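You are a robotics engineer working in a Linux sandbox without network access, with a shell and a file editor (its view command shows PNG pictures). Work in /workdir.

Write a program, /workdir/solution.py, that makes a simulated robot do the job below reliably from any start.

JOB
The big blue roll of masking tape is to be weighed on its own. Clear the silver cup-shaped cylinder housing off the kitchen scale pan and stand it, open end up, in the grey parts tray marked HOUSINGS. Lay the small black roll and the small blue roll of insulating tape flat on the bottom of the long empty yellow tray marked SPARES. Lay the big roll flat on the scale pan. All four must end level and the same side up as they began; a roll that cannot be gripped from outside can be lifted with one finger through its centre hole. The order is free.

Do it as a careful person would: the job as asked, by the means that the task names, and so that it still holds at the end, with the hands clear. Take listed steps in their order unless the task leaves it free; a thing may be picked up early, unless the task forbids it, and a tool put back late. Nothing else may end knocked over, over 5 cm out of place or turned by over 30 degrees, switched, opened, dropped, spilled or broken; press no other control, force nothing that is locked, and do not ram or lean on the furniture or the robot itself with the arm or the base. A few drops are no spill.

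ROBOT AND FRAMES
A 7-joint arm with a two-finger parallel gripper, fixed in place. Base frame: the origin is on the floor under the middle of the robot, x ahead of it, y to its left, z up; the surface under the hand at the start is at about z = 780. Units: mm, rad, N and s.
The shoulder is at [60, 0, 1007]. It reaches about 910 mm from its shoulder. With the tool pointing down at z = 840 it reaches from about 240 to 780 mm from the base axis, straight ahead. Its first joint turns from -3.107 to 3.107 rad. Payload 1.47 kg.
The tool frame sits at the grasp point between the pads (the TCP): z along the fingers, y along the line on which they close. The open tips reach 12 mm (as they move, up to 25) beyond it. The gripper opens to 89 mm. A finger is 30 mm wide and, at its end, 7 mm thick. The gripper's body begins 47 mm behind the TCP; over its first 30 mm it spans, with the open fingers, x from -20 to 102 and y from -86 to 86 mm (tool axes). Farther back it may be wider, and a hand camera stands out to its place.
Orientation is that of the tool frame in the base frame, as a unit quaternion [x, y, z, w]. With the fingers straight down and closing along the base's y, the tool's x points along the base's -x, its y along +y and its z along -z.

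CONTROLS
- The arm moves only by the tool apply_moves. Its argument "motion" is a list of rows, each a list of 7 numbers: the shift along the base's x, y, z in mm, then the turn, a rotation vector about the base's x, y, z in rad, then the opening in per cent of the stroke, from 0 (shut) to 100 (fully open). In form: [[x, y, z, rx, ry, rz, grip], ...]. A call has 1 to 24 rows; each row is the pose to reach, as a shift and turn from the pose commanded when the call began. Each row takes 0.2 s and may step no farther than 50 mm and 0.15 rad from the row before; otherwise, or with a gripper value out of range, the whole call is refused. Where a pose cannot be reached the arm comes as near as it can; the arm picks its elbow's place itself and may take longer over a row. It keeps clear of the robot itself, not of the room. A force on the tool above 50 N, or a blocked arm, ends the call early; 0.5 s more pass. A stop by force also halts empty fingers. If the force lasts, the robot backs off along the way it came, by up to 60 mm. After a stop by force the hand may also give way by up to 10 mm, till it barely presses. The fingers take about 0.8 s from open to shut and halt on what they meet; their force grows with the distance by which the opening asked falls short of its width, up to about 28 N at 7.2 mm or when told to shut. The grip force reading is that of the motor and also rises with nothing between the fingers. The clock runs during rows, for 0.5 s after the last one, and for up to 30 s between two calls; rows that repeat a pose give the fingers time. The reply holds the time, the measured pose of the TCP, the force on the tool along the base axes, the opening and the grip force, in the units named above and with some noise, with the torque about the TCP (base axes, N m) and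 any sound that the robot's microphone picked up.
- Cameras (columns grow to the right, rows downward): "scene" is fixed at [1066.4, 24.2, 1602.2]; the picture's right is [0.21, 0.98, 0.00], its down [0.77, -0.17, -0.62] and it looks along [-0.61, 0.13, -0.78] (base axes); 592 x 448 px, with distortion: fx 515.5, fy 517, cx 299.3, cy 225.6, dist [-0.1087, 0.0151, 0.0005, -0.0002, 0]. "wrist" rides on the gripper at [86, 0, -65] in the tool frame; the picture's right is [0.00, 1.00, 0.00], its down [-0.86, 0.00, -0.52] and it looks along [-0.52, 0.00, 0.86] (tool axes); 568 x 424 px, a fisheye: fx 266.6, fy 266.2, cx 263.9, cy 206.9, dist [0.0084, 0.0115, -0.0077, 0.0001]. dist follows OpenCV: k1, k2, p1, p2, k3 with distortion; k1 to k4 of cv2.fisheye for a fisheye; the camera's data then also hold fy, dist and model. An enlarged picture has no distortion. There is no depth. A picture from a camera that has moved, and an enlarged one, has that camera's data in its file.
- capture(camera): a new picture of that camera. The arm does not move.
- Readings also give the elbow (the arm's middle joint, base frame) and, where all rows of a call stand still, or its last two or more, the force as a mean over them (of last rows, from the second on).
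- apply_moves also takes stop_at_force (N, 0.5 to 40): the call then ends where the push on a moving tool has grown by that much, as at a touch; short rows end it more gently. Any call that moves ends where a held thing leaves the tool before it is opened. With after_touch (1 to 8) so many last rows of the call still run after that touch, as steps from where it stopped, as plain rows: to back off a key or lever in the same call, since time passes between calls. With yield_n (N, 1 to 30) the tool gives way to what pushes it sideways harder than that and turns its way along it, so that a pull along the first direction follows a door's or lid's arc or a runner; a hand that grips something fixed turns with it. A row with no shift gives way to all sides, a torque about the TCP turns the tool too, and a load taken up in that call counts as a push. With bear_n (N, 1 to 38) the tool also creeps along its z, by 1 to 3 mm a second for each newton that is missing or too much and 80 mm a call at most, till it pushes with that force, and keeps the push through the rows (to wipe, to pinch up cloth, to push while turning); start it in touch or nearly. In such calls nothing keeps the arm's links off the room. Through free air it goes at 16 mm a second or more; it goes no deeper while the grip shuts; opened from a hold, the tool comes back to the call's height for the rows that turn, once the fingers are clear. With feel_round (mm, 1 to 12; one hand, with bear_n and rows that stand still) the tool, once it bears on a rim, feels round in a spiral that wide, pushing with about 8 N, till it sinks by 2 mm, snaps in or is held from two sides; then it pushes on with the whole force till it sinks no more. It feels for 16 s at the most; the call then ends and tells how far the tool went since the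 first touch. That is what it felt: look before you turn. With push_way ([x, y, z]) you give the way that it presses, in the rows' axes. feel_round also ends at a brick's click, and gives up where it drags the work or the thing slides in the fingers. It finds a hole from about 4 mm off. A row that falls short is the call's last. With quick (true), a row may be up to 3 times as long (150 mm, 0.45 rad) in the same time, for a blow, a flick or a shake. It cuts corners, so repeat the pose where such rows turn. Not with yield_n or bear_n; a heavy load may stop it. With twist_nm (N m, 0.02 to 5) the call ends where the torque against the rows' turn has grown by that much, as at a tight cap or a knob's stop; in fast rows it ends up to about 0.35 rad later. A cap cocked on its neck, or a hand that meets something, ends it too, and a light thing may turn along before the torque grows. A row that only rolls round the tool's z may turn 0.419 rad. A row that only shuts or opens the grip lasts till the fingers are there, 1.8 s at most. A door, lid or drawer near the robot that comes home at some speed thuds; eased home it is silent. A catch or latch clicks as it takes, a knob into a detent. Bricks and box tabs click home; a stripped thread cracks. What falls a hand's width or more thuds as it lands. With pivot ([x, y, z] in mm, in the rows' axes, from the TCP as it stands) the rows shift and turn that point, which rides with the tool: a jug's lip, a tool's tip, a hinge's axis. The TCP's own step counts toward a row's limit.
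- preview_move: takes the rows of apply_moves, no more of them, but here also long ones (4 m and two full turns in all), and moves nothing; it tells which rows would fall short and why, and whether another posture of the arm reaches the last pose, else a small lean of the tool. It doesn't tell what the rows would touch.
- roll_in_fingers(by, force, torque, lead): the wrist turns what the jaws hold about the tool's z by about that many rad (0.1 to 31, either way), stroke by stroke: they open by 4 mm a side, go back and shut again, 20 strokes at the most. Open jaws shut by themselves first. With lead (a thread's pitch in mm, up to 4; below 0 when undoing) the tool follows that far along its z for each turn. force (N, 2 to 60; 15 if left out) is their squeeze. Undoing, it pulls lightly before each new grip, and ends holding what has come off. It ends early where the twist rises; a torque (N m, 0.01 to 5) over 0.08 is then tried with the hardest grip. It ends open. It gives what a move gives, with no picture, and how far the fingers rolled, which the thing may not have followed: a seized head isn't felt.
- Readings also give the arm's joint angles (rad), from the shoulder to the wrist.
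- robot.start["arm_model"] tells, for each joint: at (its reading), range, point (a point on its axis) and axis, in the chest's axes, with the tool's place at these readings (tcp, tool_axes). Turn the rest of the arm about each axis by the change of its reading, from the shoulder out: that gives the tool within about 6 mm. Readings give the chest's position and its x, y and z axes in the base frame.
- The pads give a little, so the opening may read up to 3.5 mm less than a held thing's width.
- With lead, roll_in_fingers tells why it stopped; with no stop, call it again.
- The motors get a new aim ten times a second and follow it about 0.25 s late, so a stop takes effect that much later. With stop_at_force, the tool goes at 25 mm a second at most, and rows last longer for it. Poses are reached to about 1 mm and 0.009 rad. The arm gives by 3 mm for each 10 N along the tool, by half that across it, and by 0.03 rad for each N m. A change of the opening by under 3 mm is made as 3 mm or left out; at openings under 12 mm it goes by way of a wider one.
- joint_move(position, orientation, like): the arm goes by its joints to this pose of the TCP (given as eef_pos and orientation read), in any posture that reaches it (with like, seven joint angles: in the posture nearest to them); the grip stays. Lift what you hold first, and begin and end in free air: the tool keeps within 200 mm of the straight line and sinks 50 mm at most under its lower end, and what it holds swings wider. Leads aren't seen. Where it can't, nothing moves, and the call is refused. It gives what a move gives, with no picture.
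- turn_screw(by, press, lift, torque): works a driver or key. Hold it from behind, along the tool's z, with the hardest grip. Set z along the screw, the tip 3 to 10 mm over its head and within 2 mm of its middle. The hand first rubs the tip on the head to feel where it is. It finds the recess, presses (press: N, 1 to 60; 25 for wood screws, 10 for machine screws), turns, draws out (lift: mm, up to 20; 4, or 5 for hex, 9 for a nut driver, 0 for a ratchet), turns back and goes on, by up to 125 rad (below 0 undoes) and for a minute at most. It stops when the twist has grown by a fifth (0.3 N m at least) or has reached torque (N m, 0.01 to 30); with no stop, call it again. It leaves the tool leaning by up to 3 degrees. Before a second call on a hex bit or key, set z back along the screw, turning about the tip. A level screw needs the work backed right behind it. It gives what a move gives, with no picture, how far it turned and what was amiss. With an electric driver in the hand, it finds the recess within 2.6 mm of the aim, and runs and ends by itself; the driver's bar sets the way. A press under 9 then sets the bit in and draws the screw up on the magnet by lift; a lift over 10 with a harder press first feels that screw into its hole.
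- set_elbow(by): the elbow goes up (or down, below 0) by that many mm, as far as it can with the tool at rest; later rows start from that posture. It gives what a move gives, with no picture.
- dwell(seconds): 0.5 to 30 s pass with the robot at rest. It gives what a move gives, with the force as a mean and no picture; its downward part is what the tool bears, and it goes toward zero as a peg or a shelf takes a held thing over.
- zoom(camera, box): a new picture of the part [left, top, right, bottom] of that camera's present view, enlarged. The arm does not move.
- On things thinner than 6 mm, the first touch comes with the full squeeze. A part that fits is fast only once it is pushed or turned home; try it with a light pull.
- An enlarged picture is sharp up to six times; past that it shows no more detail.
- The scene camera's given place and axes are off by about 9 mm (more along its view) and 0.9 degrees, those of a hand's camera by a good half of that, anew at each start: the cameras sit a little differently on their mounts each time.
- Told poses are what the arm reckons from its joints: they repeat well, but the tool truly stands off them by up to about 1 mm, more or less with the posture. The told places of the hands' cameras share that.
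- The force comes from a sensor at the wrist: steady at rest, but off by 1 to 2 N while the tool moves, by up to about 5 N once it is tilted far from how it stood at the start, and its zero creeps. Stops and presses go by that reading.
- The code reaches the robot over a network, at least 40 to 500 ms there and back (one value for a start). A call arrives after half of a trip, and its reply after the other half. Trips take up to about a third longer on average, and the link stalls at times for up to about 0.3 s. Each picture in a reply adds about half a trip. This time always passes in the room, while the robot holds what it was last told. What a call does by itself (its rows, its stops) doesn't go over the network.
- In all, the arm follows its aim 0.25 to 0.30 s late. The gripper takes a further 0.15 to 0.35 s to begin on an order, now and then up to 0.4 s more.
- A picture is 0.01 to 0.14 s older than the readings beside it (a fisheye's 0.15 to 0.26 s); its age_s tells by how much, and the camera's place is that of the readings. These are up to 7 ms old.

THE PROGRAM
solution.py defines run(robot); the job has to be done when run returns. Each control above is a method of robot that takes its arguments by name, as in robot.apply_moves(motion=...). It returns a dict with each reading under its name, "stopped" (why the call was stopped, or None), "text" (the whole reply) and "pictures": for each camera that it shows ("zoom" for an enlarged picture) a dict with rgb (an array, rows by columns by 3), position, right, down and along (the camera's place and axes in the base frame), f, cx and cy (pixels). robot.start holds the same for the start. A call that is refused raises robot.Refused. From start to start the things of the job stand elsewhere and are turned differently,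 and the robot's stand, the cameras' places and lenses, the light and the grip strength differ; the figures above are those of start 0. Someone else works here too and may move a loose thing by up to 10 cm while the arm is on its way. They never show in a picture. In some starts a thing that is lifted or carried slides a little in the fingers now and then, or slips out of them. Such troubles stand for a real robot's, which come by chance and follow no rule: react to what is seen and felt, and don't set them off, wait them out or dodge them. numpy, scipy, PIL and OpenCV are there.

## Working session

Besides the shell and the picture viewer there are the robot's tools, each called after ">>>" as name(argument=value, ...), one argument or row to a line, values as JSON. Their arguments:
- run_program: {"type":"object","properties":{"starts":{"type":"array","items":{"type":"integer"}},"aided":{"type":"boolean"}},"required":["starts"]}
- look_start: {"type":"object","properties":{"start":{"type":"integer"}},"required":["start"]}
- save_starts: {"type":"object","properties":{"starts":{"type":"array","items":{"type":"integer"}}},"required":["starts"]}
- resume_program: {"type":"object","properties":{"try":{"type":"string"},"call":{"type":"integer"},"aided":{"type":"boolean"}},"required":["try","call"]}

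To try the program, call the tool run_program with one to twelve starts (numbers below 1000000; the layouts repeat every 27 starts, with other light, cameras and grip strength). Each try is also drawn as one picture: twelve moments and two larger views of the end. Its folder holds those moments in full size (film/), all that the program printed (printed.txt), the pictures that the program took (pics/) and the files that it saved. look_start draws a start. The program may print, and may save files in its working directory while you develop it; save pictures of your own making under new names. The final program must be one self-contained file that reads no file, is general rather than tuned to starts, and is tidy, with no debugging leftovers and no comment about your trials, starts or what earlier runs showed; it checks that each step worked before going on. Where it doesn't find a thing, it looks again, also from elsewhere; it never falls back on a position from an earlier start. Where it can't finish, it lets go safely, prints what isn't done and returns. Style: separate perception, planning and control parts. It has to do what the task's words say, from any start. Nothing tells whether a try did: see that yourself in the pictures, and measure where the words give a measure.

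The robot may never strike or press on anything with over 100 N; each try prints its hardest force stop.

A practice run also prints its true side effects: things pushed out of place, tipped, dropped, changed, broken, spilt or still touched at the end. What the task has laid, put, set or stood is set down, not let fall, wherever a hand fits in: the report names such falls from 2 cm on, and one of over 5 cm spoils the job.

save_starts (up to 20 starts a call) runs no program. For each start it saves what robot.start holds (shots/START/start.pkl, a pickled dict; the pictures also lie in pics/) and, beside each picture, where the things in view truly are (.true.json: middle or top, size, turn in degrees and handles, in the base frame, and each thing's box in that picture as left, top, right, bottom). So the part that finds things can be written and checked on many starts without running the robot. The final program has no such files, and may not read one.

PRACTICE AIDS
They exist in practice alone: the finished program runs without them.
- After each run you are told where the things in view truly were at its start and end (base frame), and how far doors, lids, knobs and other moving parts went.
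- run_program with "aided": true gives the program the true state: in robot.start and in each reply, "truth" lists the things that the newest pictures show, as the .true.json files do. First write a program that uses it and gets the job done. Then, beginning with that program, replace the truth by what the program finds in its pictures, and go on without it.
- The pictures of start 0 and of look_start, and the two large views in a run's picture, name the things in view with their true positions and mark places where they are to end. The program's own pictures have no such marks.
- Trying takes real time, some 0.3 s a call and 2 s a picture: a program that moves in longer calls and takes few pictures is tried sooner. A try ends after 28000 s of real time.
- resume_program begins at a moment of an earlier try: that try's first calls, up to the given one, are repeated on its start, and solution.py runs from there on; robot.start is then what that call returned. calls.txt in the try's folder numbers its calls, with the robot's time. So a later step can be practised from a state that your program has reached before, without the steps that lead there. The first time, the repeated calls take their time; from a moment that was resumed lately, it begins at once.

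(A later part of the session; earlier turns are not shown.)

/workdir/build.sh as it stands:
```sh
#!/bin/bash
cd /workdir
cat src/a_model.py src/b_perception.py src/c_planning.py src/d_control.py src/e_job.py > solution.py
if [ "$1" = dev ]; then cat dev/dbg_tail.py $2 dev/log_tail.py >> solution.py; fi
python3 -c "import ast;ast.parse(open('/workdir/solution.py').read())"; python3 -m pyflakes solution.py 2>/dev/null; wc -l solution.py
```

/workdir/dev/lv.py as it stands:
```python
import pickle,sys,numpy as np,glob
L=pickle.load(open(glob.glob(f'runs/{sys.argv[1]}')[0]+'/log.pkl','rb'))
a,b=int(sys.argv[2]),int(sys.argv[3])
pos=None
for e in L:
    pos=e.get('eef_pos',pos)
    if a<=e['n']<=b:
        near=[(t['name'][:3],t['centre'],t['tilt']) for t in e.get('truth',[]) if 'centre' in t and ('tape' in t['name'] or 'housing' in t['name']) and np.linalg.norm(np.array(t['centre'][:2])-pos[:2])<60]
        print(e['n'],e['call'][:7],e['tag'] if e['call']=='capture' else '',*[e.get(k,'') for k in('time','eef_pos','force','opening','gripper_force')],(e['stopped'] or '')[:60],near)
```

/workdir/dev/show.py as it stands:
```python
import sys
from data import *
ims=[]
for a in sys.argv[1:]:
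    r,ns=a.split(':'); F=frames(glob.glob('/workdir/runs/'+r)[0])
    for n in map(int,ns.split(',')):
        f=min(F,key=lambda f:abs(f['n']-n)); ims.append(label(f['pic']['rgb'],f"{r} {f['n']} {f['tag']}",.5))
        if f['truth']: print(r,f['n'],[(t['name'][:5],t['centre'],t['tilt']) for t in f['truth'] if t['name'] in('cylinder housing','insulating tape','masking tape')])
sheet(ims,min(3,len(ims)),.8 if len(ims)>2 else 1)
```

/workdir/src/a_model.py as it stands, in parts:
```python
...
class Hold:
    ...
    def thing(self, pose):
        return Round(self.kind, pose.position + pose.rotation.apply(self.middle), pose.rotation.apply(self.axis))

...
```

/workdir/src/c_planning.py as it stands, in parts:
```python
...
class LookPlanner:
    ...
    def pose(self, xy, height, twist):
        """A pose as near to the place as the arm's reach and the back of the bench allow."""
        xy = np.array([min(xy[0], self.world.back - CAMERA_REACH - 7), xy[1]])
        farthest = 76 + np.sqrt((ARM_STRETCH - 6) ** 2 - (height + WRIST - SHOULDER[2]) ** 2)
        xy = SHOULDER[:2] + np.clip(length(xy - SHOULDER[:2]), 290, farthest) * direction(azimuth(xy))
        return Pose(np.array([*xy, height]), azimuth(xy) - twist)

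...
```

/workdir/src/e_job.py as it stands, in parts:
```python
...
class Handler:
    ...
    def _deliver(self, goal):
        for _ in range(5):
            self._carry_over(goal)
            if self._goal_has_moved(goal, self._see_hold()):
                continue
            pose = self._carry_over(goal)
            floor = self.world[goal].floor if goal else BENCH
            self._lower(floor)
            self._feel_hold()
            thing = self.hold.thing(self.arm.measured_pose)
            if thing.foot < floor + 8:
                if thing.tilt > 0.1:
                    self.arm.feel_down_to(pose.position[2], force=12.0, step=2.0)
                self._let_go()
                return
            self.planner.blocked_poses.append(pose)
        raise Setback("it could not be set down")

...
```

View /workdir/runs/017_start122/film.png

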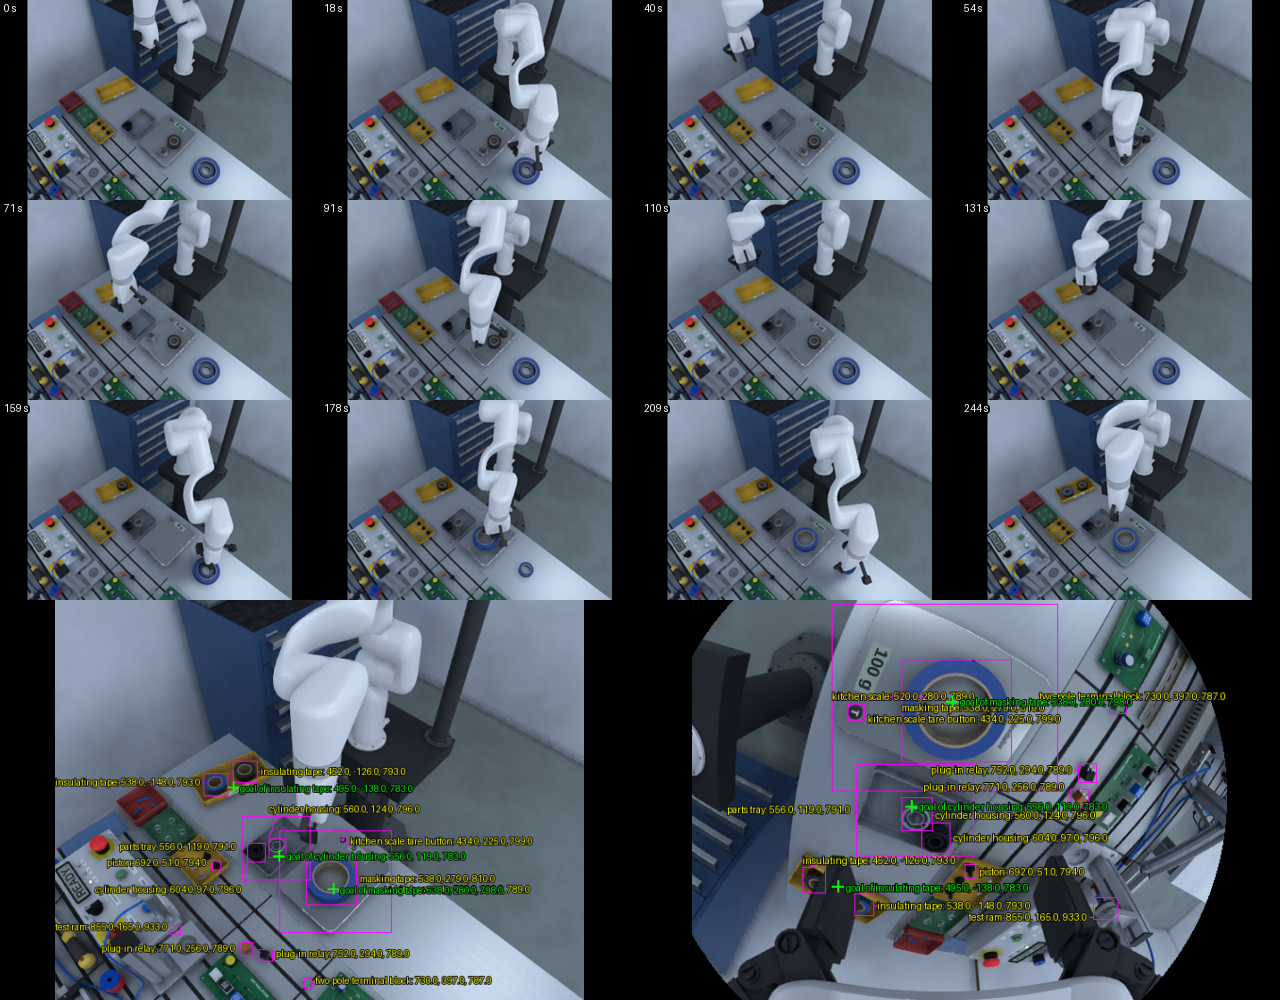

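```bash
cd /workdir && grep -E "^\[(9[0-9]|10[0-9])\]" runs/017_start123/notes.txt | cut -c1-150; python3 dev/lv.py 017_start123 90 106 | cut -c1-200; cd dev; python3 show.py 017_start123:95,98,105
```

```text
[92] _grip_wall big blue roll: ([-0.7, 46.2, 25.0], 'depth 12.5 tilt 0.1 op 20.0')
[95] _see_hold : ([1.3, 45.1, 24.9], 'depth 12.7 tilt 0.4 op 20.0')
[96] _carry_over scale: ([499.4, 254.1, 835.3], 'twist -0.45 lean -0.01')
[98] _see_hold : ([2.3, 44.1, 34.3], 'depth 8.6 tilt 8.4 op 20.7')
[98] note scale: ('q0.45 sh0.59', [519.6, 230.2, 798.0], 0.7)
[99] _carry_over scale: ([501.2, 255.3, 844.9], 'twist -0.45 lean 0.07')
[100] _lower : foot-floor -10.8 force [-0.1, 0.0, -0.2]
[105] note big blue roll: ('q0.74 sh0.86', [538.1, 229.9, 823.0], 0.0)
[108] note SPARES tray: ('q0.70 sh0.94', [513.3, -141.5, 804.0], 120.4)
[108] note small black roll: ('q0.82 sh1.00', [491.5, -103.5, 802.0], 0.0)
90 apply_m  178.9 [474.7, 413.8, 816.7] [-0.2, -0.1, 0.7] 25.2 0.1 stopped in row 7: the force on the tool changed by as much a []
91 apply_m  180.0 [474.6, 413.6, 817.6] [0.0, 0.0, 0.2] 25.2 0.0  []
92 apply_m  181.7 [474.5, 413.8, 817.5] [0.0, 0.2, 0.3] 20.0 28.0  []
93 apply_m  184.2 [473.6, 414.0, 853.9] [-0.3, 0.0, -1.0] 20.0 27.9  []
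94 dwell  185.7 [473.8, 413.8, 853.6] [-0.2, 0.0, -1.1] 20.0 27.7  []
95 capture _see_hold        []
96 apply_m  190.0 [498.4, 253.8, 853.2] [-0.2, 0.2, -0.4] 20.7 27.7  []
97 dwell  191.5 [498.7, 253.8, 853.1] [-0.3, -0.1, -0.4] 20.7 28.2  []
98 capture _see_hold        []
99 apply_m  194.3 [500.7, 254.4, 865.8] [-0.6, -0.1, -1.3] 20.7 27.6  []
100 apply_m  198.1 [500.3, 254.9, 840.9] [-0.1, 0.0, -0.2] 20.0 27.6 stopped in row 14: the force on the tool changed by as much  []
101 apply_m  199.5 [500.0, 255.5, 844.8] [-0.2, 0.1, -1.0] 20.0 27.6  []
102 apply_m  201.1 [500.2, 255.7, 844.7] [-0.2, 0.2, -0.1] 29.2 0.1  []
103 apply_m  202.7 [500.2, 255.9, 875.2] [-0.2, 0.1, 0.3] 29.2 0.1  []
104 dwell  204.2 [500.2, 255.8, 874.9] [-0.1, 0.1, 0.2] 29.2 0.1  []
105 capture None       []
106 apply_m  208.4 [501.5, -183.6, 929.3] [0.0, 0.1, 0.0] 88.8 0.1  []
```

View /workdir/dev/v.png

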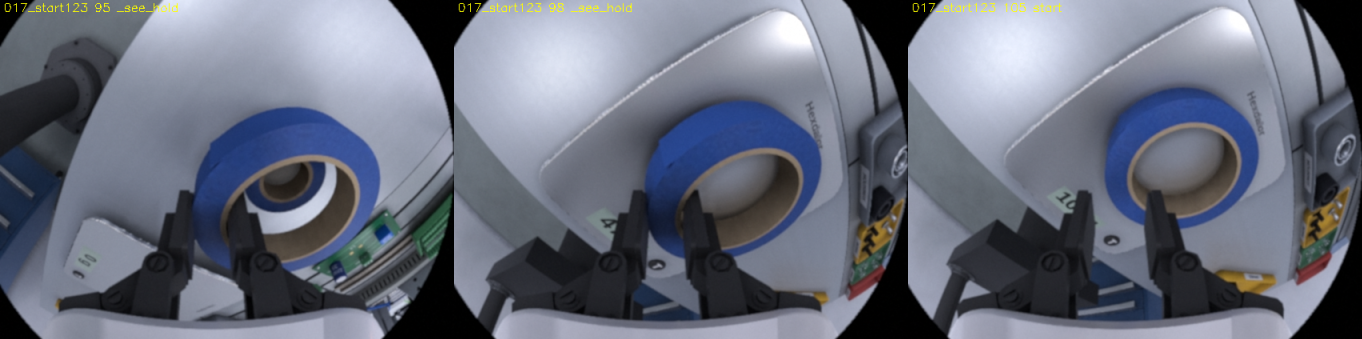

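```bash
cd /workdir && python3 - <<'E'
from dev.ed import sub
sub('src/e_job.py','''                if thing.tilt > 0.1:
''','''                if thing.tilt > 0.1 and self.arm.pose.position[2] > pose.position[2]:
''')
E
bash build.sh dev
```

```text
1481 solution.py
```

>>> run_program(
  starts=[132,133,134,2001,3107,4219,5323,6431,7543,8647,9751,10867],
)

```text
start 132: the program ran to its end; ended at 403 s after 209 calls; force stops 0; side effects: none; picture: runs/018_start132/film.png
truly, at the start (base frame, mm): cylinder housing middle [537.0, 267.0, 810.0], turned -77.0 degrees; housings tray top [665.0, 115.0, 783.0], turned -90.0 degrees; insulating tape middle [468.0, 265.0, 807.0], turned -90.0 degrees; spares tray top [398.0, -50.0, 783.0], turned 4.0 degrees; insulating tape middle [470.0, 450.0, 789.0], turned -90.0 degrees; masking tape middle [470.0, 450.0, 792.0], turned -90.0 degrees; kitchen scale pan top [488.0, 230.0, 798.0], turned -90.0 degrees; piston middle [642.0, -71.0, 794.0], turned -90.0 degrees; piston middle [642.0, -35.0, 794.0], turned -90.0 degrees; coil spring middle [644.0, -131.0, 792.0], turned -90.0 degrees; piston middle [642.0, 1.0, 794.0], turned -90.0 degrees; parts tray middle [398.0, -50.0, 792.0], turned 4.0 degrees; parts tray middle [662.0, -35.0, 788.0], turned -90.0 degrees; piston middle [682.0, -35.0, 794.0], turned -90.0 degrees; coil spring middle [644.0, -180.0, 792.0], turned -70.0 degrees; piston middle [682.0, 1.0, 794.0], turned -90.0 degrees
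truly, at the end (base frame, mm): cylinder housing middle [667.0, 147.0, 796.0], turned -62.0 degrees; housings tray top [665.0, 114.0, 783.0], turned -90.0 degrees; insulating tape middle [355.0, -53.0, 793.0], turned -116.0 degrees; spares tray top [398.0, -50.0, 783.0], turned 4.0 degrees; insulating tape middle [440.0, -46.0, 793.0], turned -33.0 degrees; masking tape middle [488.0, 231.0, 810.0], turned -177.0 degrees; kitchen scale pan top [488.0, 230.0, 798.0], turned -90.0 degrees; kitchen scale middle [470.0, 230.0, 789.0], turned -90.0 degrees; kitchen scale tare button middle [384.0, 175.0, 799.0], slid to -0.0 (shut 0.0, open 2.0); cylinder housing middle [642.0, 68.0, 796.0], turned -16.0 degrees; parts tray middle [665.0, 114.0, 791.0], turned -90.0 degrees; plug-in relay middle [702.0, 244.0, 789.0], turned -70.0 degrees; plug-in relay middle [721.0, 206.0, 789.0], turned -105.0 degrees; piston middle [642.0, 1.0, 794.0], turned -90.0 degrees; test ram middle [805.0, 115.0, 933.0], slid to 0.0 (shut 0.0, open 98.0); two-pole terminal block middle [680.0, 347.0, 787.0], turned -65.0 degrees
truly, parts that move: kitchen scale tare button slides from 0 (shut) to 2 (open) mm: -0 at the start, -0 to -0 on the way, -0 at the end; test ram slides from 0 (shut) to 98 (open) mm: 0 at the start, 0 to 0 on the way, 0 at the end; relay test button slides from 0 (shut) to 4 (open) mm: -0 at the start, -0 to -0 on the way, -0 at the end; cap feed button slides from 0 (shut) to 4 (open) mm: -0 at the start, -0 to -0 on the way, -0 at the end
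  [43] STOP stopped in row 11: the held thing left the tool; the commanded pose is now the measured one
The silver housing: it slipped out of the fingers.
  [68] STOP stopped in row 7: the held thing left the tool; the commanded pose is now the measured one
The silver housing: it slipped out of the fingers.
  [113] STOP stopped in row 8: the held thing left the tool; the commanded pose is now the measured one
The small black roll: it slipped out of the fingers.
Done: all four things lie level in their places.

start 133: the program ran to its end; ended at 215 s after 143 calls; force stops 0; side effects: none; picture: runs/018_start133/film.png
truly, at the start (base frame, mm): cylinder housing middle [609.0, 282.0, 810.0], turned -97.0 degrees; housings tray top [715.0, 115.0, 783.0], turned -90.0 degrees; insulating tape middle [518.0, 265.0, 807.0], turned -90.0 degrees; spares tray top [492.0, 8.0, 783.0], turned -57.0 degrees; insulating tape middle [520.0, 450.0, 789.0], turned -90.0 degrees; masking tape middle [520.0, 450.0, 792.0], turned -90.0 degrees; kitchen scale pan top [538.0, 230.0, 798.0], turned -90.0 degrees; parts tray middle [492.0, 8.0, 792.0], turned -57.0 degrees; coil spring middle [694.0, -131.0, 792.0], turned -90.0 degrees; piston middle [692.0, -71.0, 794.0], turned -90.0 degrees; piston middle [692.0, -35.0, 794.0], turned -90.0 degrees; kitchen scale tare button middle [434.0, 175.0, 799.0], slid to -0.0 (shut 0.0, open 2.0); piston middle [692.0, 1.0, 794.0], turned -90.0 degrees; parts tray middle [712.0, -35.0, 788.0], turned -90.0 degrees; parts tray middle [714.0, -165.0, 788.0], turned -90.0 degrees; piston middle [732.0, -35.0, 794.0], turned -90.0 degrees
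truly, at the end (base frame, mm): cylinder housing middle [717.0, 138.0, 796.0], turned 10.0 degrees; housings tray top [715.0, 115.0, 783.0], turned -90.0 degrees; insulating tape middle [469.0, 45.0, 793.0], turned -104.0 degrees; spares tray top [492.0, 8.0, 783.0], turned -57.0 degrees; insulating tape middle [518.0, -29.0, 793.0], turned -104.0 degrees; masking tape middle [538.0, 230.0, 810.0], turned 179.0 degrees; kitchen scale pan top [538.0, 230.0, 798.0], turned -90.0 degrees; kitchen scale middle [520.0, 230.0, 789.0], turned -90.0 degrees; kitchen scale tare button middle [434.0, 175.0, 799.0], slid to -0.0 (shut 0.0, open 2.0); cylinder housing middle [692.0, 68.0, 796.0], turned -16.0 degrees; parts tray middle [492.0, 8.0, 792.0], turned -57.0 degrees; parts tray middle [715.0, 115.0, 791.0], turned -90.0 degrees; plug-in relay middle [752.0, 244.0, 789.0], turned -70.0 degrees; plug-in relay middle [771.0, 206.0, 789.0], turned -105.0 degrees; piston middle [692.0, 1.0, 794.0], turned -90.0 degrees; test ram middle [855.0, 115.0, 933.0], slid to 0.0 (shut 0.0, open 98.0)
truly, parts that move: kitchen scale tare button slides from 0 (shut) to 2 (open) mm: -0 at the start, -0 to -0 on the way, -0 at the end; test ram slides from 0 (shut) to 98 (open) mm: 0 at the start, 0 to 0 on the way, 0 at the end; cap feed button slides from 0 (shut) to 4 (open) mm: -0 at the start, -0 to -0 on the way, -0 at the end; relay test button slides from 0 (shut) to 4 (open) mm: -0 at the start, -0 to -0 on the way, -0 at the end
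Done: all four things lie level in their places.

start 134: the program ran to its end; ended at 222 s after 138 calls; force stops 0; side effects: none; picture: runs/018_start134/film.png
truly, at the start (base frame, mm): cylinder housing middle [523.0, 119.0, 810.0], turned 121.0 degrees; housings tray top [715.0, 65.0, 783.0], turned -90.0 degrees; insulating tape middle [518.0, 215.0, 807.0], turned -90.0 degrees; spares tray top [494.0, -42.0, 783.0], turned 86.0 degrees; insulating tape middle [520.0, 400.0, 789.0], turned -90.0 degrees; masking tape middle [520.0, 400.0, 792.0], turned -90.0 degrees; kitchen scale pan top [538.0, 180.0, 798.0], turned -90.0 degrees; kitchen scale tare button middle [434.0, 125.0, 799.0], slid to -0.0 (shut 0.0, open 2.0); kitchen scale middle [520.0, 180.0, 789.0], turned -90.0 degrees; capacitor middle [692.0, 352.0, 796.0], turned -87.0 degrees; parts tray middle [494.0, -42.0, 792.0], turned 86.0 degrees; relay middle [692.0, 427.0, 791.0], turned -87.0 degrees
truly, at the end (base frame, mm): cylinder housing middle [713.0, 87.0, 796.0], turned 167.0 degrees; housings tray top [715.0, 65.0, 783.0], turned -90.0 degrees; insulating tape middle [492.0, -86.0, 793.0], turned -131.0 degrees; spares tray top [494.0, -42.0, 783.0], turned 86.0 degrees; insulating tape middle [498.0, 2.0, 793.0], turned -136.0 degrees; masking tape middle [538.0, 180.0, 810.0], turned 179.0 degrees; kitchen scale pan top [538.0, 180.0, 798.0], turned -90.0 degrees; kitchen scale middle [520.0, 180.0, 789.0], turned -90.0 degrees; kitchen scale tare button middle [434.0, 125.0, 799.0], slid to -0.0 (shut 0.0, open 2.0); parts tray middle [494.0, -42.0, 792.0], turned 86.0 degrees; cylinder housing middle [692.0, 18.0, 796.0], turned -16.0 degrees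; parts tray middle [715.0, 65.0, 791.0], turned -90.0 degrees; plug-in relay middle [752.0, 194.0, 789.0], turned -70.0 degrees; plug-in relay middle [771.0, 156.0, 789.0], turned -105.0 degrees; piston middle [692.0, -49.0, 794.0], turned -90.0 degrees; test ram middle [855.0, 65.0, 933.0], slid to 0.0 (shut 0.0, open 98.0)
truly, parts that move: kitchen scale tare button slides from 0 (shut) to 2 (open) mm: -0 at the start, -0 to -0 on the way, -0 at the end; test ram slides from 0 (shut) to 98 (open) mm: 0 at the start, 0 to 0 on the way, 0 at the end; cap feed button slides from 0 (shut) to 4 (open) mm: -0 at the start, -0 to -0 on the way, -0 at the end; relay test button slides from 0 (shut) to 4 (open) mm: -0 at the start, -0 to -0 on the way, -0 at the end
Done: all four things lie level in their places.

start 2001: the program ran to its end; ended at 244 s after 172 calls; force stops 0; side effects: none; picture: runs/018_start2001/film.png
truly, at the start (base frame, mm): cylinder housing middle [633.0, 233.0, 810.0], turned 94.0 degrees; housings tray top [782.0, 116.0, 783.0], turned -166.0 degrees; insulating tape middle [568.0, 265.0, 807.0], turned -90.0 degrees; spares tray top [561.0, -67.0, 783.0], turned 84.0 degrees; insulating tape middle [570.0, 450.0, 789.0], turned -90.0 degrees; masking tape middle [570.0, 450.0, 792.0], turned -90.0 degrees; kitchen scale pan top [588.0, 230.0, 798.0], turned -90.0 degrees; kitchen scale tare button middle [484.0, 175.0, 799.0], slid to -0.0 (shut 0.0, open 2.0); kitchen scale middle [570.0, 230.0, 789.0], turned -90.0 degrees; cylinder housing middle [731.0, 127.0, 796.0], turned -92.0 degrees; capacitor middle [742.0, 402.0, 796.0], turned -87.0 degrees; two-pole terminal block middle [780.0, 347.0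, 787.0], turned -65.0 degrees; circuit board middle [755.0, 440.0, 783.0], turned -87.0 degrees; plug-in relay middle [802.0, 244.0, 789.0], turned -70.0 degrees; relay middle [742.0, 477.0, 791.0], turned -87.0 degrees; parts tray middle [561.0, -67.0, 792.0], turned 84.0 degrees
truly, at the end (base frame, mm): cylinder housing middle [779.0, 112.0, 796.0], turned 118.0 degrees; housings tray top [782.0, 116.0, 783.0], turned -166.0 degrees; insulating tape middle [556.0, -110.0, 793.0], turned -133.0 degrees; spares tray top [561.0, -67.0, 783.0], turned 84.0 degrees; insulating tape middle [566.0, -22.0, 793.0], turned -140.0 degrees; masking tape middle [588.0, 228.0, 810.0], turned -171.0 degrees; kitchen scale pan top [588.0, 230.0, 798.0], turned -90.0 degrees; kitchen scale middle [570.0, 230.0, 789.0], turned -90.0 degrees; kitchen scale tare button middle [484.0, 175.0, 799.0], slid to -0.0 (shut 0.0, open 2.0); cylinder housing middle [731.0, 127.0, 796.0], turned -92.0 degrees; parts tray middle [782.0, 116.0, 791.0], turned -166.0 degrees; plug-in relay middle [802.0, 244.0, 789.0], turned -70.0 degrees; plug-in relay middle [821.0, 206.0, 789.0], turned -105.0 degrees; piston middle [742.0, 1.0, 794.0], turned -90.0 degrees; test ram middle [905.0, 115.0, 933.0], slid to 0.0 (shut 0.0, open 98.0); two-pole terminal block middle [780.0, 347.0, 787.0], turned -65.0 degrees
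truly, parts that move: kitchen scale tare button slides from 0 (shut) to 2 (open) mm: -0 at the start, -0 to -0 on the way, -0 at the end; test ram slides from 0 (shut) to 98 (open) mm: 0 at the start, 0 to 0 on the way, 0 at the end; relay test button slides from 0 (shut) to 4 (open) mm: -0 at the start, -0 to -0 on the way, -0 at the end
  [57] STOP stopped in row 3: the held thing left the tool; the commanded pose is now the measured one
The small black roll: it slipped out of the fingers.
  [105] STOP stopped in row 14: the held thing left the tool; the commanded pose is now the measured one
The big blue roll: it slipped out of the fingers.
  [132] STOP stopped in row 7: the held thing left the tool; the commanded pose is now the measured one
The small blue roll: it slipped out of the fingers.
Done: all four things lie level in their places.

start 3107: the program ran to its end; ended at 205 s after 132 calls; force stops 0; side effects: none; picture: runs/018_start3107/film.png
truly, at the start (base frame, mm): cylinder housing middle [489.0, 187.0, 810.0], turned -139.0 degrees; housings tray top [715.0, 115.0, 783.0], turned -90.0 degrees; insulating tape middle [518.0, 265.0, 807.0], turned -90.0 degrees; spares tray top [472.0, 15.0, 783.0], turned 17.0 degrees; insulating tape middle [520.0, 450.0, 789.0], turned -90.0 degrees; masking tape middle [520.0, 450.0, 792.0], turned -90.0 degrees; kitchen scale pan top [538.0, 230.0, 798.0], turned -90.0 degrees; kitchen scale tare button middle [434.0, 175.0, 799.0], slid to -0.0 (shut 0.0, open 2.0); kitchen scale middle [520.0, 230.0, 789.0], turned -90.0 degrees; parts tray middle [472.0, 15.0, 792.0], turned 17.0 degrees; cylinder housing middle [692.0, 68.0, 796.0], turned -16.0 degrees; parts tray middle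 [715.0, 115.0, 791.0], turned -90.0 degrees; capacitor middle [692.0, 402.0, 796.0], turned -87.0 degrees; plug-in relay middle [752.0, 244.0, 789.0], turned -70.0 degrees; piston middle [692.0, 1.0, 794.0], turned -90.0 degrees; two-pole terminal block middle [730.0, 347.0, 787.0], turned -65.0 degrees
truly, at the end (base frame, mm): cylinder housing middle [716.0, 138.0, 796.0], turned -107.0 degrees; housings tray top [715.0, 115.0, 783.0], turned -90.0 degrees; insulating tape middle [430.0, 3.0, 793.0], turned -108.0 degrees; spares tray top [472.0, 15.0, 783.0], turned 17.0 degrees; insulating tape middle [514.0, 29.0, 793.0], turned -108.0 degrees; masking tape middle [539.0, 230.0, 810.0], turned -170.0 degrees; kitchen scale pan top [538.0, 230.0, 798.0], turned -90.0 degrees; kitchen scale middle [520.0, 230.0, 789.0], turned -90.0 degrees; kitchen scale tare button middle [434.0, 175.0, 799.0], slid to -0.0 (shut 0.0, open 2.0); cylinder housing middle [692.0, 68.0, 796.0], turned -16.0 degrees; parts tray middle [472.0, 15.0, 792.0], turned 17.0 degrees; parts tray middle [715.0, 115.0, 791.0], turned -90.0 degrees; plug-in relay middle [752.0, 244.0, 789.0], turned -70.0 degrees; plug-in relay middle [771.0, 206.0, 789.0], turned -105.0 degrees; piston middle [692.0, 1.0, 794.0], turned -90.0 degrees; test ram middle [855.0, 115.0, 933.0], slid to 0.0 (shut 0.0, open 98.0)
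truly, parts that move: kitchen scale tare button slides from 0 (shut) to 2 (open) mm: -0 at the start, -0 to -0 on the way, -0 at the end; test ram slides from 0 (shut) to 98 (open) mm: 0 at the start, 0 to 0 on the way, 0 at the end; cap feed button slides from 0 (shut) to 4 (open) mm: -0 at the start, -0 to -0 on the way, -0 at the end; relay test button slides from 0 (shut) to 4 (open) mm: -0 at the start, -0 to -0 on the way, -0 at the end
Done: all four things lie level in their places.

start 4219: the program ran to its end; ended at 254 s after 142 calls; force stops 0; side effects: none; picture: runs/018_start4219/film.png
truly, at the start (base frame, mm): cylinder housing middle [596.0, 241.0, 810.0], turned -158.0 degrees; housings tray top [715.0, 115.0, 783.0], turned -90.0 degrees; insulating tape middle [518.0, 265.0, 807.0], turned -90.0 degrees; spares tray top [496.0, -204.0, 783.0], turned -148.0 degrees; insulating tape middle [520.0, 450.0, 789.0], turned -90.0 degrees; masking tape middle [520.0, 450.0, 792.0], turned -90.0 degrees; kitchen scale pan top [538.0, 230.0, 798.0], turned -90.0 degrees; parts tray middle [496.0, -204.0, 792.0], turned -148.0 degrees; coil spring middle [694.0, -180.0, 792.0], turned -70.0 degrees; coil spring middle [694.0, -131.0, 792.0], turned -90.0 degrees; piston middle [692.0, -71.0, 794.0], turned -90.0 degrees; hose offcut middle [696.0, -262.0, 787.0], turned -80.0 degrees; parts tray middle [714.0, -165.0, 788.0], turned -90.0 degrees; piston middle [692.0, -35.0, 794.0], turned -90.0 degrees; coil spring middle [732.0, -188.0, 792.0], turned -30.0 degrees; coil spring middle [732.0, -139.0, 792.0], turned -50.0 degrees
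truly, at the end (base frame, mm): cylinder housing middle [716.0, 138.0, 796.0], turned -27.0 degrees; housings tray top [715.0, 115.0, 783.0], turned -90.0 degrees; insulating tape middle [533.0, -181.0, 793.0], turned -58.0 degrees; spares tray top [496.0, -204.0, 783.0], turned -148.0 degrees; insulating tape middle [459.0, -227.0, 793.0], turned -64.0 degrees; masking tape middle [538.0, 231.0, 810.0], turned -163.0 degrees; kitchen scale pan top [538.0, 230.0, 798.0], turned -90.0 degrees; kitchen scale middle [520.0, 230.0, 789.0], turned -90.0 degrees; kitchen scale tare button middle [434.0, 175.0, 799.0], slid to -0.0 (shut 0.0, open 2.0); cylinder housing middle [692.0, 68.0, 796.0], turned -16.0 degrees; parts tray middle [715.0, 115.0, 791.0], turned -90.0 degrees; plug-in relay middle [752.0, 244.0, 789.0], turned -70.0 degrees; plug-in relay middle [771.0, 206.0, 789.0], turned -105.0 degrees; piston middle [692.0, 1.0, 794.0], turned -90.0 degrees; test ram middle [855.0, 115.0, 933.0], slid to 0.0 (shut 0.0, open 98.0); two-pole terminal block middle [730.0, 347.0, 787.0], turned -65.0 degrees
truly, parts that move: kitchen scale tare button slides from 0 (shut) to 2 (open) mm: -0 at the start, -0 to -0 on the way, -0 at the end; test ram slides from 0 (shut) to 98 (open) mm: 0 at the start, 0 to 0 on the way, 0 at the end; cap feed button slides from 0 (shut) to 4 (open) mm: -0 at the start, -0 to -0 on the way, -0 at the end; relay test button slides from 0 (shut) to 4 (open) mm: -0 at the start, -0 to -0 on the way, -0 at the end
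Done: all four things lie level in their places.

start 5323: the program ran to its end; ended at 317 s after 158 calls; force stops 0; side effects: none; picture: runs/018_start5323/film.png
truly, at the start (base frame, mm): cylinder housing middle [462.0, 132.0, 810.0], turned -146.0 degrees; housings tray top [715.0, 65.0, 783.0], turned -90.0 degrees; insulating tape middle [518.0, 215.0, 807.0], turned -90.0 degrees; spares tray top [464.0, -98.0, 783.0], turned 65.0 degrees; insulating tape middle [520.0, 400.0, 789.0], turned -90.0 degrees; masking tape middle [520.0, 400.0, 792.0], turned -90.0 degrees; kitchen scale pan top [538.0, 180.0, 798.0], turned -90.0 degrees; kitchen scale tare button middle [434.0, 125.0, 799.0], slid to -0.0 (shut 0.0, open 2.0); kitchen scale middle [520.0, 180.0, 789.0], turned -90.0 degrees
truly, at the end (base frame, mm): cylinder housing middle [714.0, 86.0, 796.0], turned -54.0 degrees; housings tray top [715.0, 65.0, 783.0], turned -90.0 degrees; insulating tape middle [482.0, -58.0, 793.0], turned -44.0 degrees; spares tray top [464.0, -98.0, 783.0], turned 65.0 degrees; insulating tape middle [444.0, -137.0, 793.0], turned -47.0 degrees; masking tape middle [538.0, 179.0, 810.0], turned -145.0 degrees; kitchen scale pan top [538.0, 180.0, 798.0], turned -90.0 degrees; kitchen scale middle [520.0, 180.0, 789.0], turned -90.0 degrees; kitchen scale tare button middle [434.0, 125.0, 799.0], slid to -0.0 (shut 0.0, open 2.0); cylinder housing middle [692.0, 18.0, 796.0], turned -16.0 degrees; parts tray middle [715.0, 65.0, 791.0], turned -90.0 degrees; plug-in relay middle [752.0, 194.0, 789.0], turned -70.0 degrees; plug-in relay middle [771.0, 156.0, 789.0], turned -105.0 degrees; piston middle [692.0, -49.0, 794.0],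 turned -90.0 degrees; test ram middle [855.0, 65.0, 933.0], slid to 0.0 (shut 0.0, open 98.0); parts tray middle [464.0, -98.0, 792.0], turned 65.0 degrees
truly, parts that move: kitchen scale tare button slides from 0 (shut) to 2 (open) mm: -0 at the start, -0 to -0 on the way, -0 at the end; test ram slides from 0 (shut) to 98 (open) mm: 0 at the start, 0 to 0 on the way, 0 at the end; relay test button slides from 0 (shut) to 4 (open) mm: -0 at the start, -0 to -0 on the way, -0 at the end; cap feed button slides from 0 (shut) to 4 (open) mm: -0 at the start, -0 to -0 on the way, -0 at the end
The big blue roll: it slipped out of the fingers.
  [90] STOP stopped in row 1: the held thing left the tool; the commanded pose is now the measured one
Done: all four things lie level in their places.

start 6431: the program ran to its end; ended at 215 s after 137 calls; force stops 0; side effects: none; picture: runs/018_start6431/film.png
truly, at the start (base frame, mm): cylinder housing middle [477.0, 173.0, 810.0], turned 172.0 degrees; housings tray top [715.0, 115.0, 783.0], turned -90.0 degrees; insulating tape middle [518.0, 265.0, 807.0], turned -90.0 degrees; spares tray top [522.0, -101.0, 783.0], turned 167.0 degrees; insulating tape middle [520.0, 450.0, 789.0], turned -90.0 degrees; masking tape middle [520.0, 450.0, 792.0], turned -90.0 degrees; kitchen scale pan top [538.0, 230.0, 798.0], turned -90.0 degrees; kitchen scale tare button middle [434.0, 175.0, 799.0], slid to -0.0 (shut 0.0, open 2.0); kitchen scale middle [520.0, 230.0, 789.0], turned -90.0 degrees; parts tray middle [522.0, -101.0, 792.0], turned 167.0 degrees; cylinder housing middle [692.0, 68.0, 796.0], turned -16.0 degrees; piston middle [692.0, 1.0, 794.0], turned -90.0 degrees; piston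 middle [692.0, -35.0, 794.0], turned -90.0 degrees; piston middle [692.0, -71.0, 794.0], turned -90.0 degrees; parts tray middle [715.0, 115.0, 791.0], turned -90.0 degrees; parts tray middle [712.0, -35.0, 788.0], turned -90.0 degrees
truly, at the end (base frame, mm): cylinder housing middle [712.0, 137.0, 796.0], turned 170.0 degrees; housings tray top [715.0, 115.0, 783.0], turned -90.0 degrees; insulating tape middle [479.0, -90.0, 793.0], turned -123.0 degrees; spares tray top [522.0, -101.0, 783.0], turned 167.0 degrees; insulating tape middle [566.0, -110.0, 793.0], turned -128.0 degrees; masking tape middle [538.0, 231.0, 810.0], turned -179.0 degrees; kitchen scale pan top [538.0, 230.0, 798.0], turned -90.0 degrees; kitchen scale middle [520.0, 230.0, 789.0], turned -90.0 degrees; kitchen scale tare button middle [434.0, 175.0, 799.0], slid to -0.0 (shut 0.0, open 2.0); cylinder housing middle [692.0, 68.0, 796.0], turned -16.0 degrees; parts tray middle [715.0, 115.0, 791.0], turned -90.0 degrees; plug-in relay middle [752.0, 244.0, 789.0], turned -70.0 degrees; plug-in relay middle [771.0, 206.0, 789.0], turned -105.0 degrees; piston middle [692.0, 1.0, 794.0], turned -90.0 degrees; test ram middle [855.0, 115.0, 933.0], slid to 0.0 (shut 0.0, open 98.0); two-pole terminal block middle [730.0, 347.0, 787.0], turned -65.0 degrees
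truly, parts that move: kitchen scale tare button slides from 0 (shut) to 2 (open) mm: -0 at the start, -0 to -0 on the way, -0 at the end; test ram slides from 0 (shut) to 98 (open) mm: 0 at the start, 0 to 0 on the way, 0 at the end; cap feed button slides from 0 (shut) to 4 (open) mm: -0 at the start, -0 to -0 on the way, -0 at the end; relay test button slides from 0 (shut) to 4 (open) mm: -0 at the start, -0 to -0 on the way, -0 at the end
Done: all four things lie level in their places.

start 7543: the program ran to its end; ended at 233 s after 137 calls; force stops 0; side effects: none; picture: runs/018_start7543/film.png
truly, at the start (base frame, mm): cylinder housing middle [520.0, 124.0, 810.0], turned -74.0 degrees; housings tray top [715.0, 65.0, 783.0], turned -90.0 degrees; insulating tape middle [518.0, 215.0, 807.0], turned -90.0 degrees; spares tray top [483.0, -166.0, 783.0], turned -27.0 degrees; insulating tape middle [520.0, 400.0, 789.0], turned -90.0 degrees; masking tape middle [520.0, 400.0, 792.0], turned -90.0 degrees; kitchen scale pan top [538.0, 180.0, 798.0], turned -90.0 degrees; parts tray middle [483.0, -166.0, 792.0], turned -27.0 degrees; coil spring middle [694.0, -230.0, 792.0], turned -70.0 degrees; coil spring middle [694.0, -181.0, 792.0], turned -90.0 degrees; piston middle [692.0, -121.0, 794.0], turned -90.0 degrees; parts tray middle [714.0, -215.0, 788.0], turned -90.0 degrees; piston middle [692.0, -85.0, 794.0], turned -90.0 degrees; coil spring middle [732.0, -238.0, 792.0], turned -30.0 degrees; coil spring middle [732.0, -189.0, 792.0], turned -50.0 degrees; hose offcut middle [708.0, -358.0, 787.0], turned -30.0 degrees
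truly, at the end (base frame, mm): cylinder housing middle [716.0, 87.0, 796.0], turned -33.0 degrees; housings tray top [715.0, 65.0, 783.0], turned -90.0 degrees; insulating tape middle [444.0, -145.0, 793.0], turned -51.0 degrees; spares tray top [483.0, -166.0, 783.0], turned -27.0 degrees; insulating tape middle [523.0, -186.0, 793.0], turned -129.0 degrees; masking tape middle [537.0, 181.0, 810.0], turned -172.0 degrees; kitchen scale pan top [538.0, 180.0, 798.0], turned -90.0 degrees; kitchen scale middle [520.0, 180.0, 789.0], turned -90.0 degrees; kitchen scale tare button middle [434.0, 125.0, 799.0], slid to -0.0 (shut 0.0, open 2.0); cylinder housing middle [692.0, 18.0, 796.0], turned -16.0 degrees; parts tray middle [715.0, 65.0, 791.0], turned -90.0 degrees; plug-in relay middle [752.0, 194.0, 789.0], turned -70.0 degrees; plug-in relay middle [771.0, 156.0, 789.0], turned -105.0 degrees; piston middle [692.0, -49.0, 794.0], turned -90.0 degrees; test ram middle [855.0, 65.0, 933.0], slid to 0.0 (shut 0.0, open 98.0); two-pole terminal block middle [730.0, 297.0, 787.0], turned -65.0 degrees
truly, parts that move: kitchen scale tare button slides from 0 (shut) to 2 (open) mm: -0 at the start, -0 to -0 on the way, -0 at the end; test ram slides from 0 (shut) to 98 (open) mm: 0 at the start, 0 to 0 on the way, 0 at the end; cap feed button slides from 0 (shut) to 4 (open) mm: -0 at the start, -0 to -0 on the way, -0 at the end; relay test button slides from 0 (shut) to 4 (open) mm: -0 at the start, -0 to -0 on the way, -0 at the end
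Done: all four things lie level in their places.

start 8647: the program ran to its end; ended at 210 s after 136 calls; force stops 0; side effects: none; picture: runs/018_start8647/film.png
truly, at the start (base frame, mm): cylinder housing middle [596.0, 241.0, 810.0], turned -158.0 degrees; housings tray top [715.0, 115.0, 783.0], turned -90.0 degrees; insulating tape middle [518.0, 265.0, 807.0], turned -90.0 degrees; spares tray top [496.0, -204.0, 783.0], turned -148.0 degrees; insulating tape middle [520.0, 450.0, 789.0], turned -90.0 degrees; masking tape middle [520.0, 450.0, 792.0], turned -90.0 degrees; kitchen scale pan top [538.0, 230.0, 798.0], turned -90.0 degrees; kitchen scale middle [520.0, 230.0, 789.0], turned -90.0 degrees; kitchen scale tare button middle [434.0, 175.0, 799.0], slid to -0.0 (shut 0.0, open 2.0); capacitor middle [692.0, 402.0, 796.0], turned -87.0 degrees; relay middle [692.0, 477.0, 791.0], turned -87.0 degrees; circuit board middle [705.0, 440.0, 783.0], turned -87.0 degrees; two-pole terminal block middle [730.0, 347.0, 787.0], turned -65.0 degrees; three-pole terminal block middle [724.0, 438.0, 791.0], turned -87.0 degrees; plug-in relay middle [752.0, 245.0, 789.0], turned -70.0 degrees
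truly, at the end (base frame, mm): cylinder housing middle [714.0, 137.0, 796.0], turned -127.0 degrees; housings tray top [715.0, 115.0, 783.0], turned -90.0 degrees; insulating tape middle [532.0, -180.0, 793.0], turned -65.0 degrees; spares tray top [496.0, -204.0, 783.0], turned -148.0 degrees; insulating tape middle [458.0, -227.0, 793.0], turned -70.0 degrees; masking tape middle [538.0, 230.0, 810.0], turned 171.0 degrees; kitchen scale pan top [538.0, 230.0, 798.0], turned -90.0 degrees; kitchen scale middle [520.0, 230.0, 789.0], turned -90.0 degrees; kitchen scale tare button middle [434.0, 175.0, 799.0], slid to -0.0 (shut 0.0, open 2.0); cylinder housing middle [692.0, 68.0, 796.0], turned -16.0 degrees; parts tray middle [715.0, 115.0, 791.0], turned -90.0 degrees; plug-in relay middle [752.0, 245.0, 789.0], turned -70.0 degrees; plug-in relay middle [771.0, 206.0, 789.0], turned -105.0 degrees; piston middle [692.0, 1.0, 794.0], turned -90.0 degrees; test ram middle [855.0, 115.0, 933.0], slid to 0.0 (shut 0.0, open 98.0); two-pole terminal block middle [730.0, 347.0, 787.0], turned -65.0 degrees
truly, parts that move: kitchen scale tare button slides from 0 (shut) to 2 (open) mm: -0 at the start, -0 to -0 on the way, -0 at the end; test ram slides from 0 (shut) to 98 (open) mm: 0 at the start, 0 to 0 on the way, 0 at the end; cap feed button slides from 0 (shut) to 4 (open) mm: -0 at the start, -0 to -0 on the way, -0 at the end; relay test button slides from 0 (shut) to 4 (open) mm: -0 at the start, -0 to -0 on the way, -0 at the end
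Done: all four things lie level in their places.

start 9751: the program ran to its end; ended at 235 s after 137 calls; force stops 0; side effects: none; picture: runs/018_start9751/film.png
truly, at the start (base frame, mm): cylinder housing middle [462.0, 132.0, 810.0], turned -146.0 degrees; housings tray top [715.0, 65.0, 783.0], turned -90.0 degrees; insulating tape middle [518.0, 215.0, 807.0], turned -90.0 degrees; spares tray top [464.0, -98.0, 783.0], turned 65.0 degrees; insulating tape middle [520.0, 400.0, 789.0], turned -90.0 degrees; masking tape middle [520.0, 400.0, 792.0], turned -90.0 degrees; kitchen scale pan top [538.0, 180.0, 798.0], turned -90.0 degrees; kitchen scale tare button middle [434.0, 125.0, 799.0], slid to -0.0 (shut 0.0, open 2.0); kitchen scale middle [520.0, 180.0, 789.0], turned -90.0 degrees; parts tray middle [464.0, -98.0, 792.0], turned 65.0 degrees; cylinder housing middle [692.0, 18.0, 796.0], turned -16.0 degrees; parts tray middle [715.0, 65.0, 791.0], turned -90.0 degrees; piston middle [692.0, -49.0, 794.0], turned -90.0 degrees; piston middle [692.0, -85.0, 794.0], turned -90.0 degrees; piston middle [732.0, -49.0, 794.0], turned -90.0 degrees; parts tray middle [712.0, -85.0, 788.0], turned -90.0 degrees
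truly, at the end (base frame, mm): cylinder housing middle [714.0, 87.0, 796.0], turned -54.0 degrees; housings tray top [715.0, 65.0, 783.0], turned -90.0 degrees; insulating tape middle [445.0, -136.0, 793.0], turned -44.0 degrees; spares tray top [464.0, -98.0, 783.0], turned 65.0 degrees; insulating tape middle [484.0, -58.0, 793.0], turned -148.0 degrees; masking tape middle [537.0, 181.0, 810.0], turned -154.0 degrees; kitchen scale pan top [538.0, 180.0, 798.0], turned -90.0 degrees; kitchen scale middle [520.0, 180.0, 789.0], turned -90.0 degrees; kitchen scale tare button middle [434.0, 125.0, 799.0], slid to -0.0 (shut 0.0, open 2.0); cylinder housing middle [692.0, 18.0, 796.0], turned -16.0 degrees; parts tray middle [715.0, 65.0, 791.0], turned -90.0 degrees; plug-in relay middle [752.0, 194.0, 789.0], turned -70.0 degrees; plug-in relay middle [771.0, 156.0, 789.0], turned -105.0 degrees; piston middle [692.0, -49.0, 794.0], turned -90.0 degrees; test ram middle [855.0, 65.0, 933.0], slid to 0.0 (shut 0.0, open 98.0); parts tray middle [464.0, -98.0, 792.0], turned 65.0 degrees
truly, parts that move: kitchen scale tare button slides from 0 (shut) to 2 (open) mm: -0 at the start, -0 to -0 on the way, -0 at the end; test ram slides from 0 (shut) to 98 (open) mm: 0 at the start, 0 to 0 on the way, 0 at the end; cap feed button slides from 0 (shut) to 4 (open) mm: -0 at the start, -0 to -0 on the way, -0 at the end; relay test button slides from 0 (shut) to 4 (open) mm: -0 at the start, -0 to -0 on the way, -0 at the end
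Done: all four things lie level in their places.

start 10867: the program ran to its end; ended at 369 s after 217 calls; force stops 0; side effects: none; picture: runs/018_start10867/film.png
truly, at the start (base frame, mm): cylinder housing middle [593.0, 155.0, 810.0], turned -116.0 degrees; housings tray top [715.0, 65.0, 783.0], turned -90.0 degrees; insulating tape middle [518.0, 215.0, 807.0], turned -90.0 degrees; spares tray top [502.0, -259.0, 783.0], turned 52.0 degrees; insulating tape middle [520.0, 400.0, 789.0], turned -90.0 degrees; masking tape middle [520.0, 400.0, 792.0], turned -90.0 degrees; kitchen scale pan top [538.0, 180.0, 798.0], turned -90.0 degrees; kitchen scale tare button middle [434.0, 125.0, 799.0], slid to -0.0 (shut 0.0, open 2.0); kitchen scale middle [520.0, 180.0, 789.0], turned -90.0 degrees; cylinder housing middle [692.0, 18.0, 796.0], turned -16.0 degrees; parts tray middle [715.0, 65.0, 791.0], turned -90.0 degrees; capacitor middle [692.0, 352.0, 796.0], turned -87.0 degrees
truly, at the end (base frame, mm): cylinder housing middle [717.0, 80.0, 796.0], turned 35.0 degrees; housings tray top [717.0, 65.0, 783.0], turned -90.0 degrees; insulating tape middle [530.0, -225.0, 793.0], turned -140.0 degrees; spares tray top [502.0, -259.0, 783.0], turned 52.0 degrees; insulating tape middle [475.0, -292.0, 793.0], turned -1.0 degrees; masking tape middle [539.0, 180.0, 810.0], turned -169.0 degrees; kitchen scale pan top [538.0, 180.0, 798.0], turned -90.0 degrees; kitchen scale middle [520.0, 180.0, 789.0], turned -90.0 degrees; kitchen scale tare button middle [434.0, 125.0, 799.0], slid to -0.0 (shut 0.0, open 2.0); cylinder housing middle [693.0, 18.0, 796.0], turned -16.0 degrees; parts tray middle [717.0, 65.0, 791.0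], turned -90.0 degrees; plug-in relay middle [752.0, 194.0, 789.0], turned -70.0 degrees; plug-in relay middle [771.0, 156.0, 789.0], turned -105.0 degrees; piston middle [692.0, -49.0, 794.0], turned -90.0 degrees; test ram middle [855.0, 65.0, 933.0], slid to 0.0 (shut 0.0, open 98.0); two-pole terminal block middle [730.0, 297.0, 787.0], turned -65.0 degrees
truly, parts that move: kitchen scale tare button slides from 0 (shut) to 2 (open) mm: -0 at the start, -0 to -0 on the way, -0 at the end; test ram slides from 0 (shut) to 98 (open) mm: 0 at the start, 0 to 0 on the way, 0 at the end; cap feed button slides from 0 (shut) to 4 (open) mm: -0 at the start, -0 to -0 on the way, -0 at the end; relay test button slides from 0 (shut) to 4 (open) mm: -0 at the start, -0 to -0 on the way, -0 at the end
  [43] STOP stopped in row 11: the held thing left the tool; the commanded pose is now the measured one
The silver housing: it slipped out of the fingers.
The silver housing: it is no longer between the fingers.
  [178] STOP stopped in row 5: the held thing left the tool; the commanded pose is now the measured one
The small blue roll: it slipped out of the fingers.
Done: all four things lie level in their places.
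```

```bash
cd /workdir && f(){ echo "== $1"; grep -v "None\|black housing" runs/018_start$1/notes.txt | awk -F'[][]' -v a=$2 -v b=$3 '$2>=a && $2<=b' | grep -v "$4" | cut -c1-130; }; f 132 42 108 "black roll"; f 2001 98 116 "small"; f 5323 84 100 small; f 10867 42 110 "black roll"
```

```text
== 132
[42] _see_hold : ([3.9, 0.1, 11.4], 'depth 24.6 tilt 2.4 op 39.6')
[46] back_off : 
[50] note silver housing: ('q0.83 sh1.00', [608.1, 209.9, 812.4], 27.4)
[53] note silver housing: ('q0.87 sh1.00', [608.4, 209.6, 812.6], 28.0)
[56] note HOUSINGS tray: ('q0.75 sh1.00', [665.5, 114.0, 802.0], 89.7)
[59] note silver housing: ('q0.74 sh1.00', [609.2, 209.4, 812.7], 26.6)
[60] _hover silver housing: ([603.6, 209.7, 819.3], 'twist 0.44 lean 0.30 op 60')
[63] note silver housing: ('q0.74 sh1.00', [608.8, 209.6, 812.0], 27.6)
[64] _grip_outside silver housing: ([4.7, 0.0, 17.6], 'depth 19.4 tilt 27.6 op 40.0')
[67] _see_hold : ([5.4, -0.2, 17.3], 'depth 19.8 tilt 28.1 op 40.0')
[71] back_off : 
[74] note silver housing: ('q0.86 sh1.00', [629.0, 213.1, 812.5], 41.6)
[77] note HOUSINGS tray: ('q0.74 sh1.00', [665.6, 114.0, 802.0], 89.6)
[80] note silver housing: ('q0.81 sh1.00', [628.6, 213.6, 813.1], 38.5)
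[81] _hover silver housing: ([628.7, 205.8, 826.8], 'twist -1.22 lean 0.10 op 60')
[84] note silver housing: ('q0.71 sh1.00', [628.8, 214.0, 813.1], 44.8)
[85] _grip_outside silver housing: ([1.0, 0.0, 22.5], 'depth 14.1 tilt 44.6 op 39.6')
[88] _see_hold : ([-0.8, -0.1, 20.2], 'depth 13.9 tilt 60.9 op 39.6')
[89] _carry_over HOUSINGS tray: ([656.9, 131.2, 810.1], 'twist -0.67 lean -0.80')
[91] _see_hold : ([-1.8, 0.4, 21.3], 'depth 12.2 tilt 11.5 op 39.6')
[91] note HOUSINGS tray: ('q0.71 sh0.59', [664.7, 114.3, 802.0], 89.7)
[92] _carry_over HOUSINGS tray: ([655.7, 131.7, 811.7], 'twist -0.67 lean -0.80')
[93] _lower : foot-floor 1.4 force [-0.4, -0.4, -0.1]
[98] note silver housing: ('q0.83 sh1.00', [666.8, 146.4, 808.0], 0.0)
[101] note SPARES tray: ('q0.78 sh1.00', [398.1, -50.3, 804.0], 3.7)
== 2001
[101] _grip_wall big blue roll: ([-0.4, 45.9, 23.9], 'depth 13.6 tilt 0.4 op 19.2')
[104] _see_hold : ([-0.4, 45.3, 24.0], 'depth 13.7 tilt 0.6 op 19.2')
[108] back_off : 
[111] note big blue roll: ('q0.75 sh0.98', [586.9, 228.2, 823.0], 0.0)
[114] note big blue roll: ('q0.83 sh1.00', [587.6, 228.4, 823.0], 0.0)
== 5323
[86] _grip_wall big blue roll: ([0.1, 46.0, 25.0], 'depth 12.5 tilt 0.0 op 20.4')
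[91] back_off : 
[94] note big blue roll: ('q0.86 sh1.00', [508.8, 394.4, 805.0], 0.0)
[97] note scale: ('q0.62 sh0.95', [519.7, 180.2, 798.0], 0.5)
[100] note big blue roll: ('q0.84 sh0.90', [508.8, 394.9, 805.0], 0.0)
== 10867
[42] _see_hold : ([2.9, -0.4, 12.4], 'depth 23.7 tilt 2.6 op 40.2')
[46] back_off : 
[49] note silver housing: ('q0.71 sh1.00', [641.4, 87.0, 812.6], 42.9)
[52] note silver housing: ('q0.53 sh1.00', [643.3, 86.7, 810.0], 51.7)
[55] note HOUSINGS tray: ('q0.69 sh1.00', [717.3, 65.4, 802.0], 89.7)
[61] note silver housing: ('q0.60 sh1.00', [643.6, 87.4, 811.6], 42.6)
[62] _hover silver housing: ([635.8, 84.0, 827.3], 'twist -0.26 lean 0.10 op 52')
[66] back_off : 
[69] note silver housing: ('q0.57 sh1.00', [643.9, 87.4, 812.5], 45.3)
[72] note HOUSINGS tray: ('q0.70 sh1.00', [717.0, 65.3, 802.0], 89.7)
[78] note silver housing: ('q0.69 sh1.00', [641.2, 86.5, 812.4], 43.2)
[87] note silver housing: ('q0.58 sh1.00', [642.8, 86.8, 809.9], 47.7)
[90] note silver housing: ('q0.70 sh1.00', [641.1, 86.9, 813.2], 43.8)
[91] _hover silver housing: ([643.7, 87.0, 822.4], 'twist 0.18 lean -0.50 op 60')
[95] _grip_outside silver housing: ([-3.3, 0.0, 18.9], 'depth 18.0 tilt 43.5 op 39.8')
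[98] _see_hold : ([-3.3, 0.0, 18.9], 'depth 18.0 tilt 43.5 op 39.8')
[100] _carry_over HOUSINGS tray: ([711.4, 86.9, 812.9], 'twist -2.24 lean 0.26')
[102] _see_hold : ([-3.3, 0.0, 18.9], 'depth 18.0 tilt 0.7 op 39.8')
[102] note HOUSINGS tray: ('q0.64 sh0.67', [717.1, 64.7, 802.0], 89.5)
[103] _carry_over HOUSINGS tray: ([711.6, 86.3, 812.9], 'twist -2.24 lean 0.26')
[104] _lower : foot-floor 2.4 force [0.2, 0.0, 0.2]
[108] note silver housing: ('q0.72 sh1.00', [718.2, 79.4, 808.0], 0.0)
```

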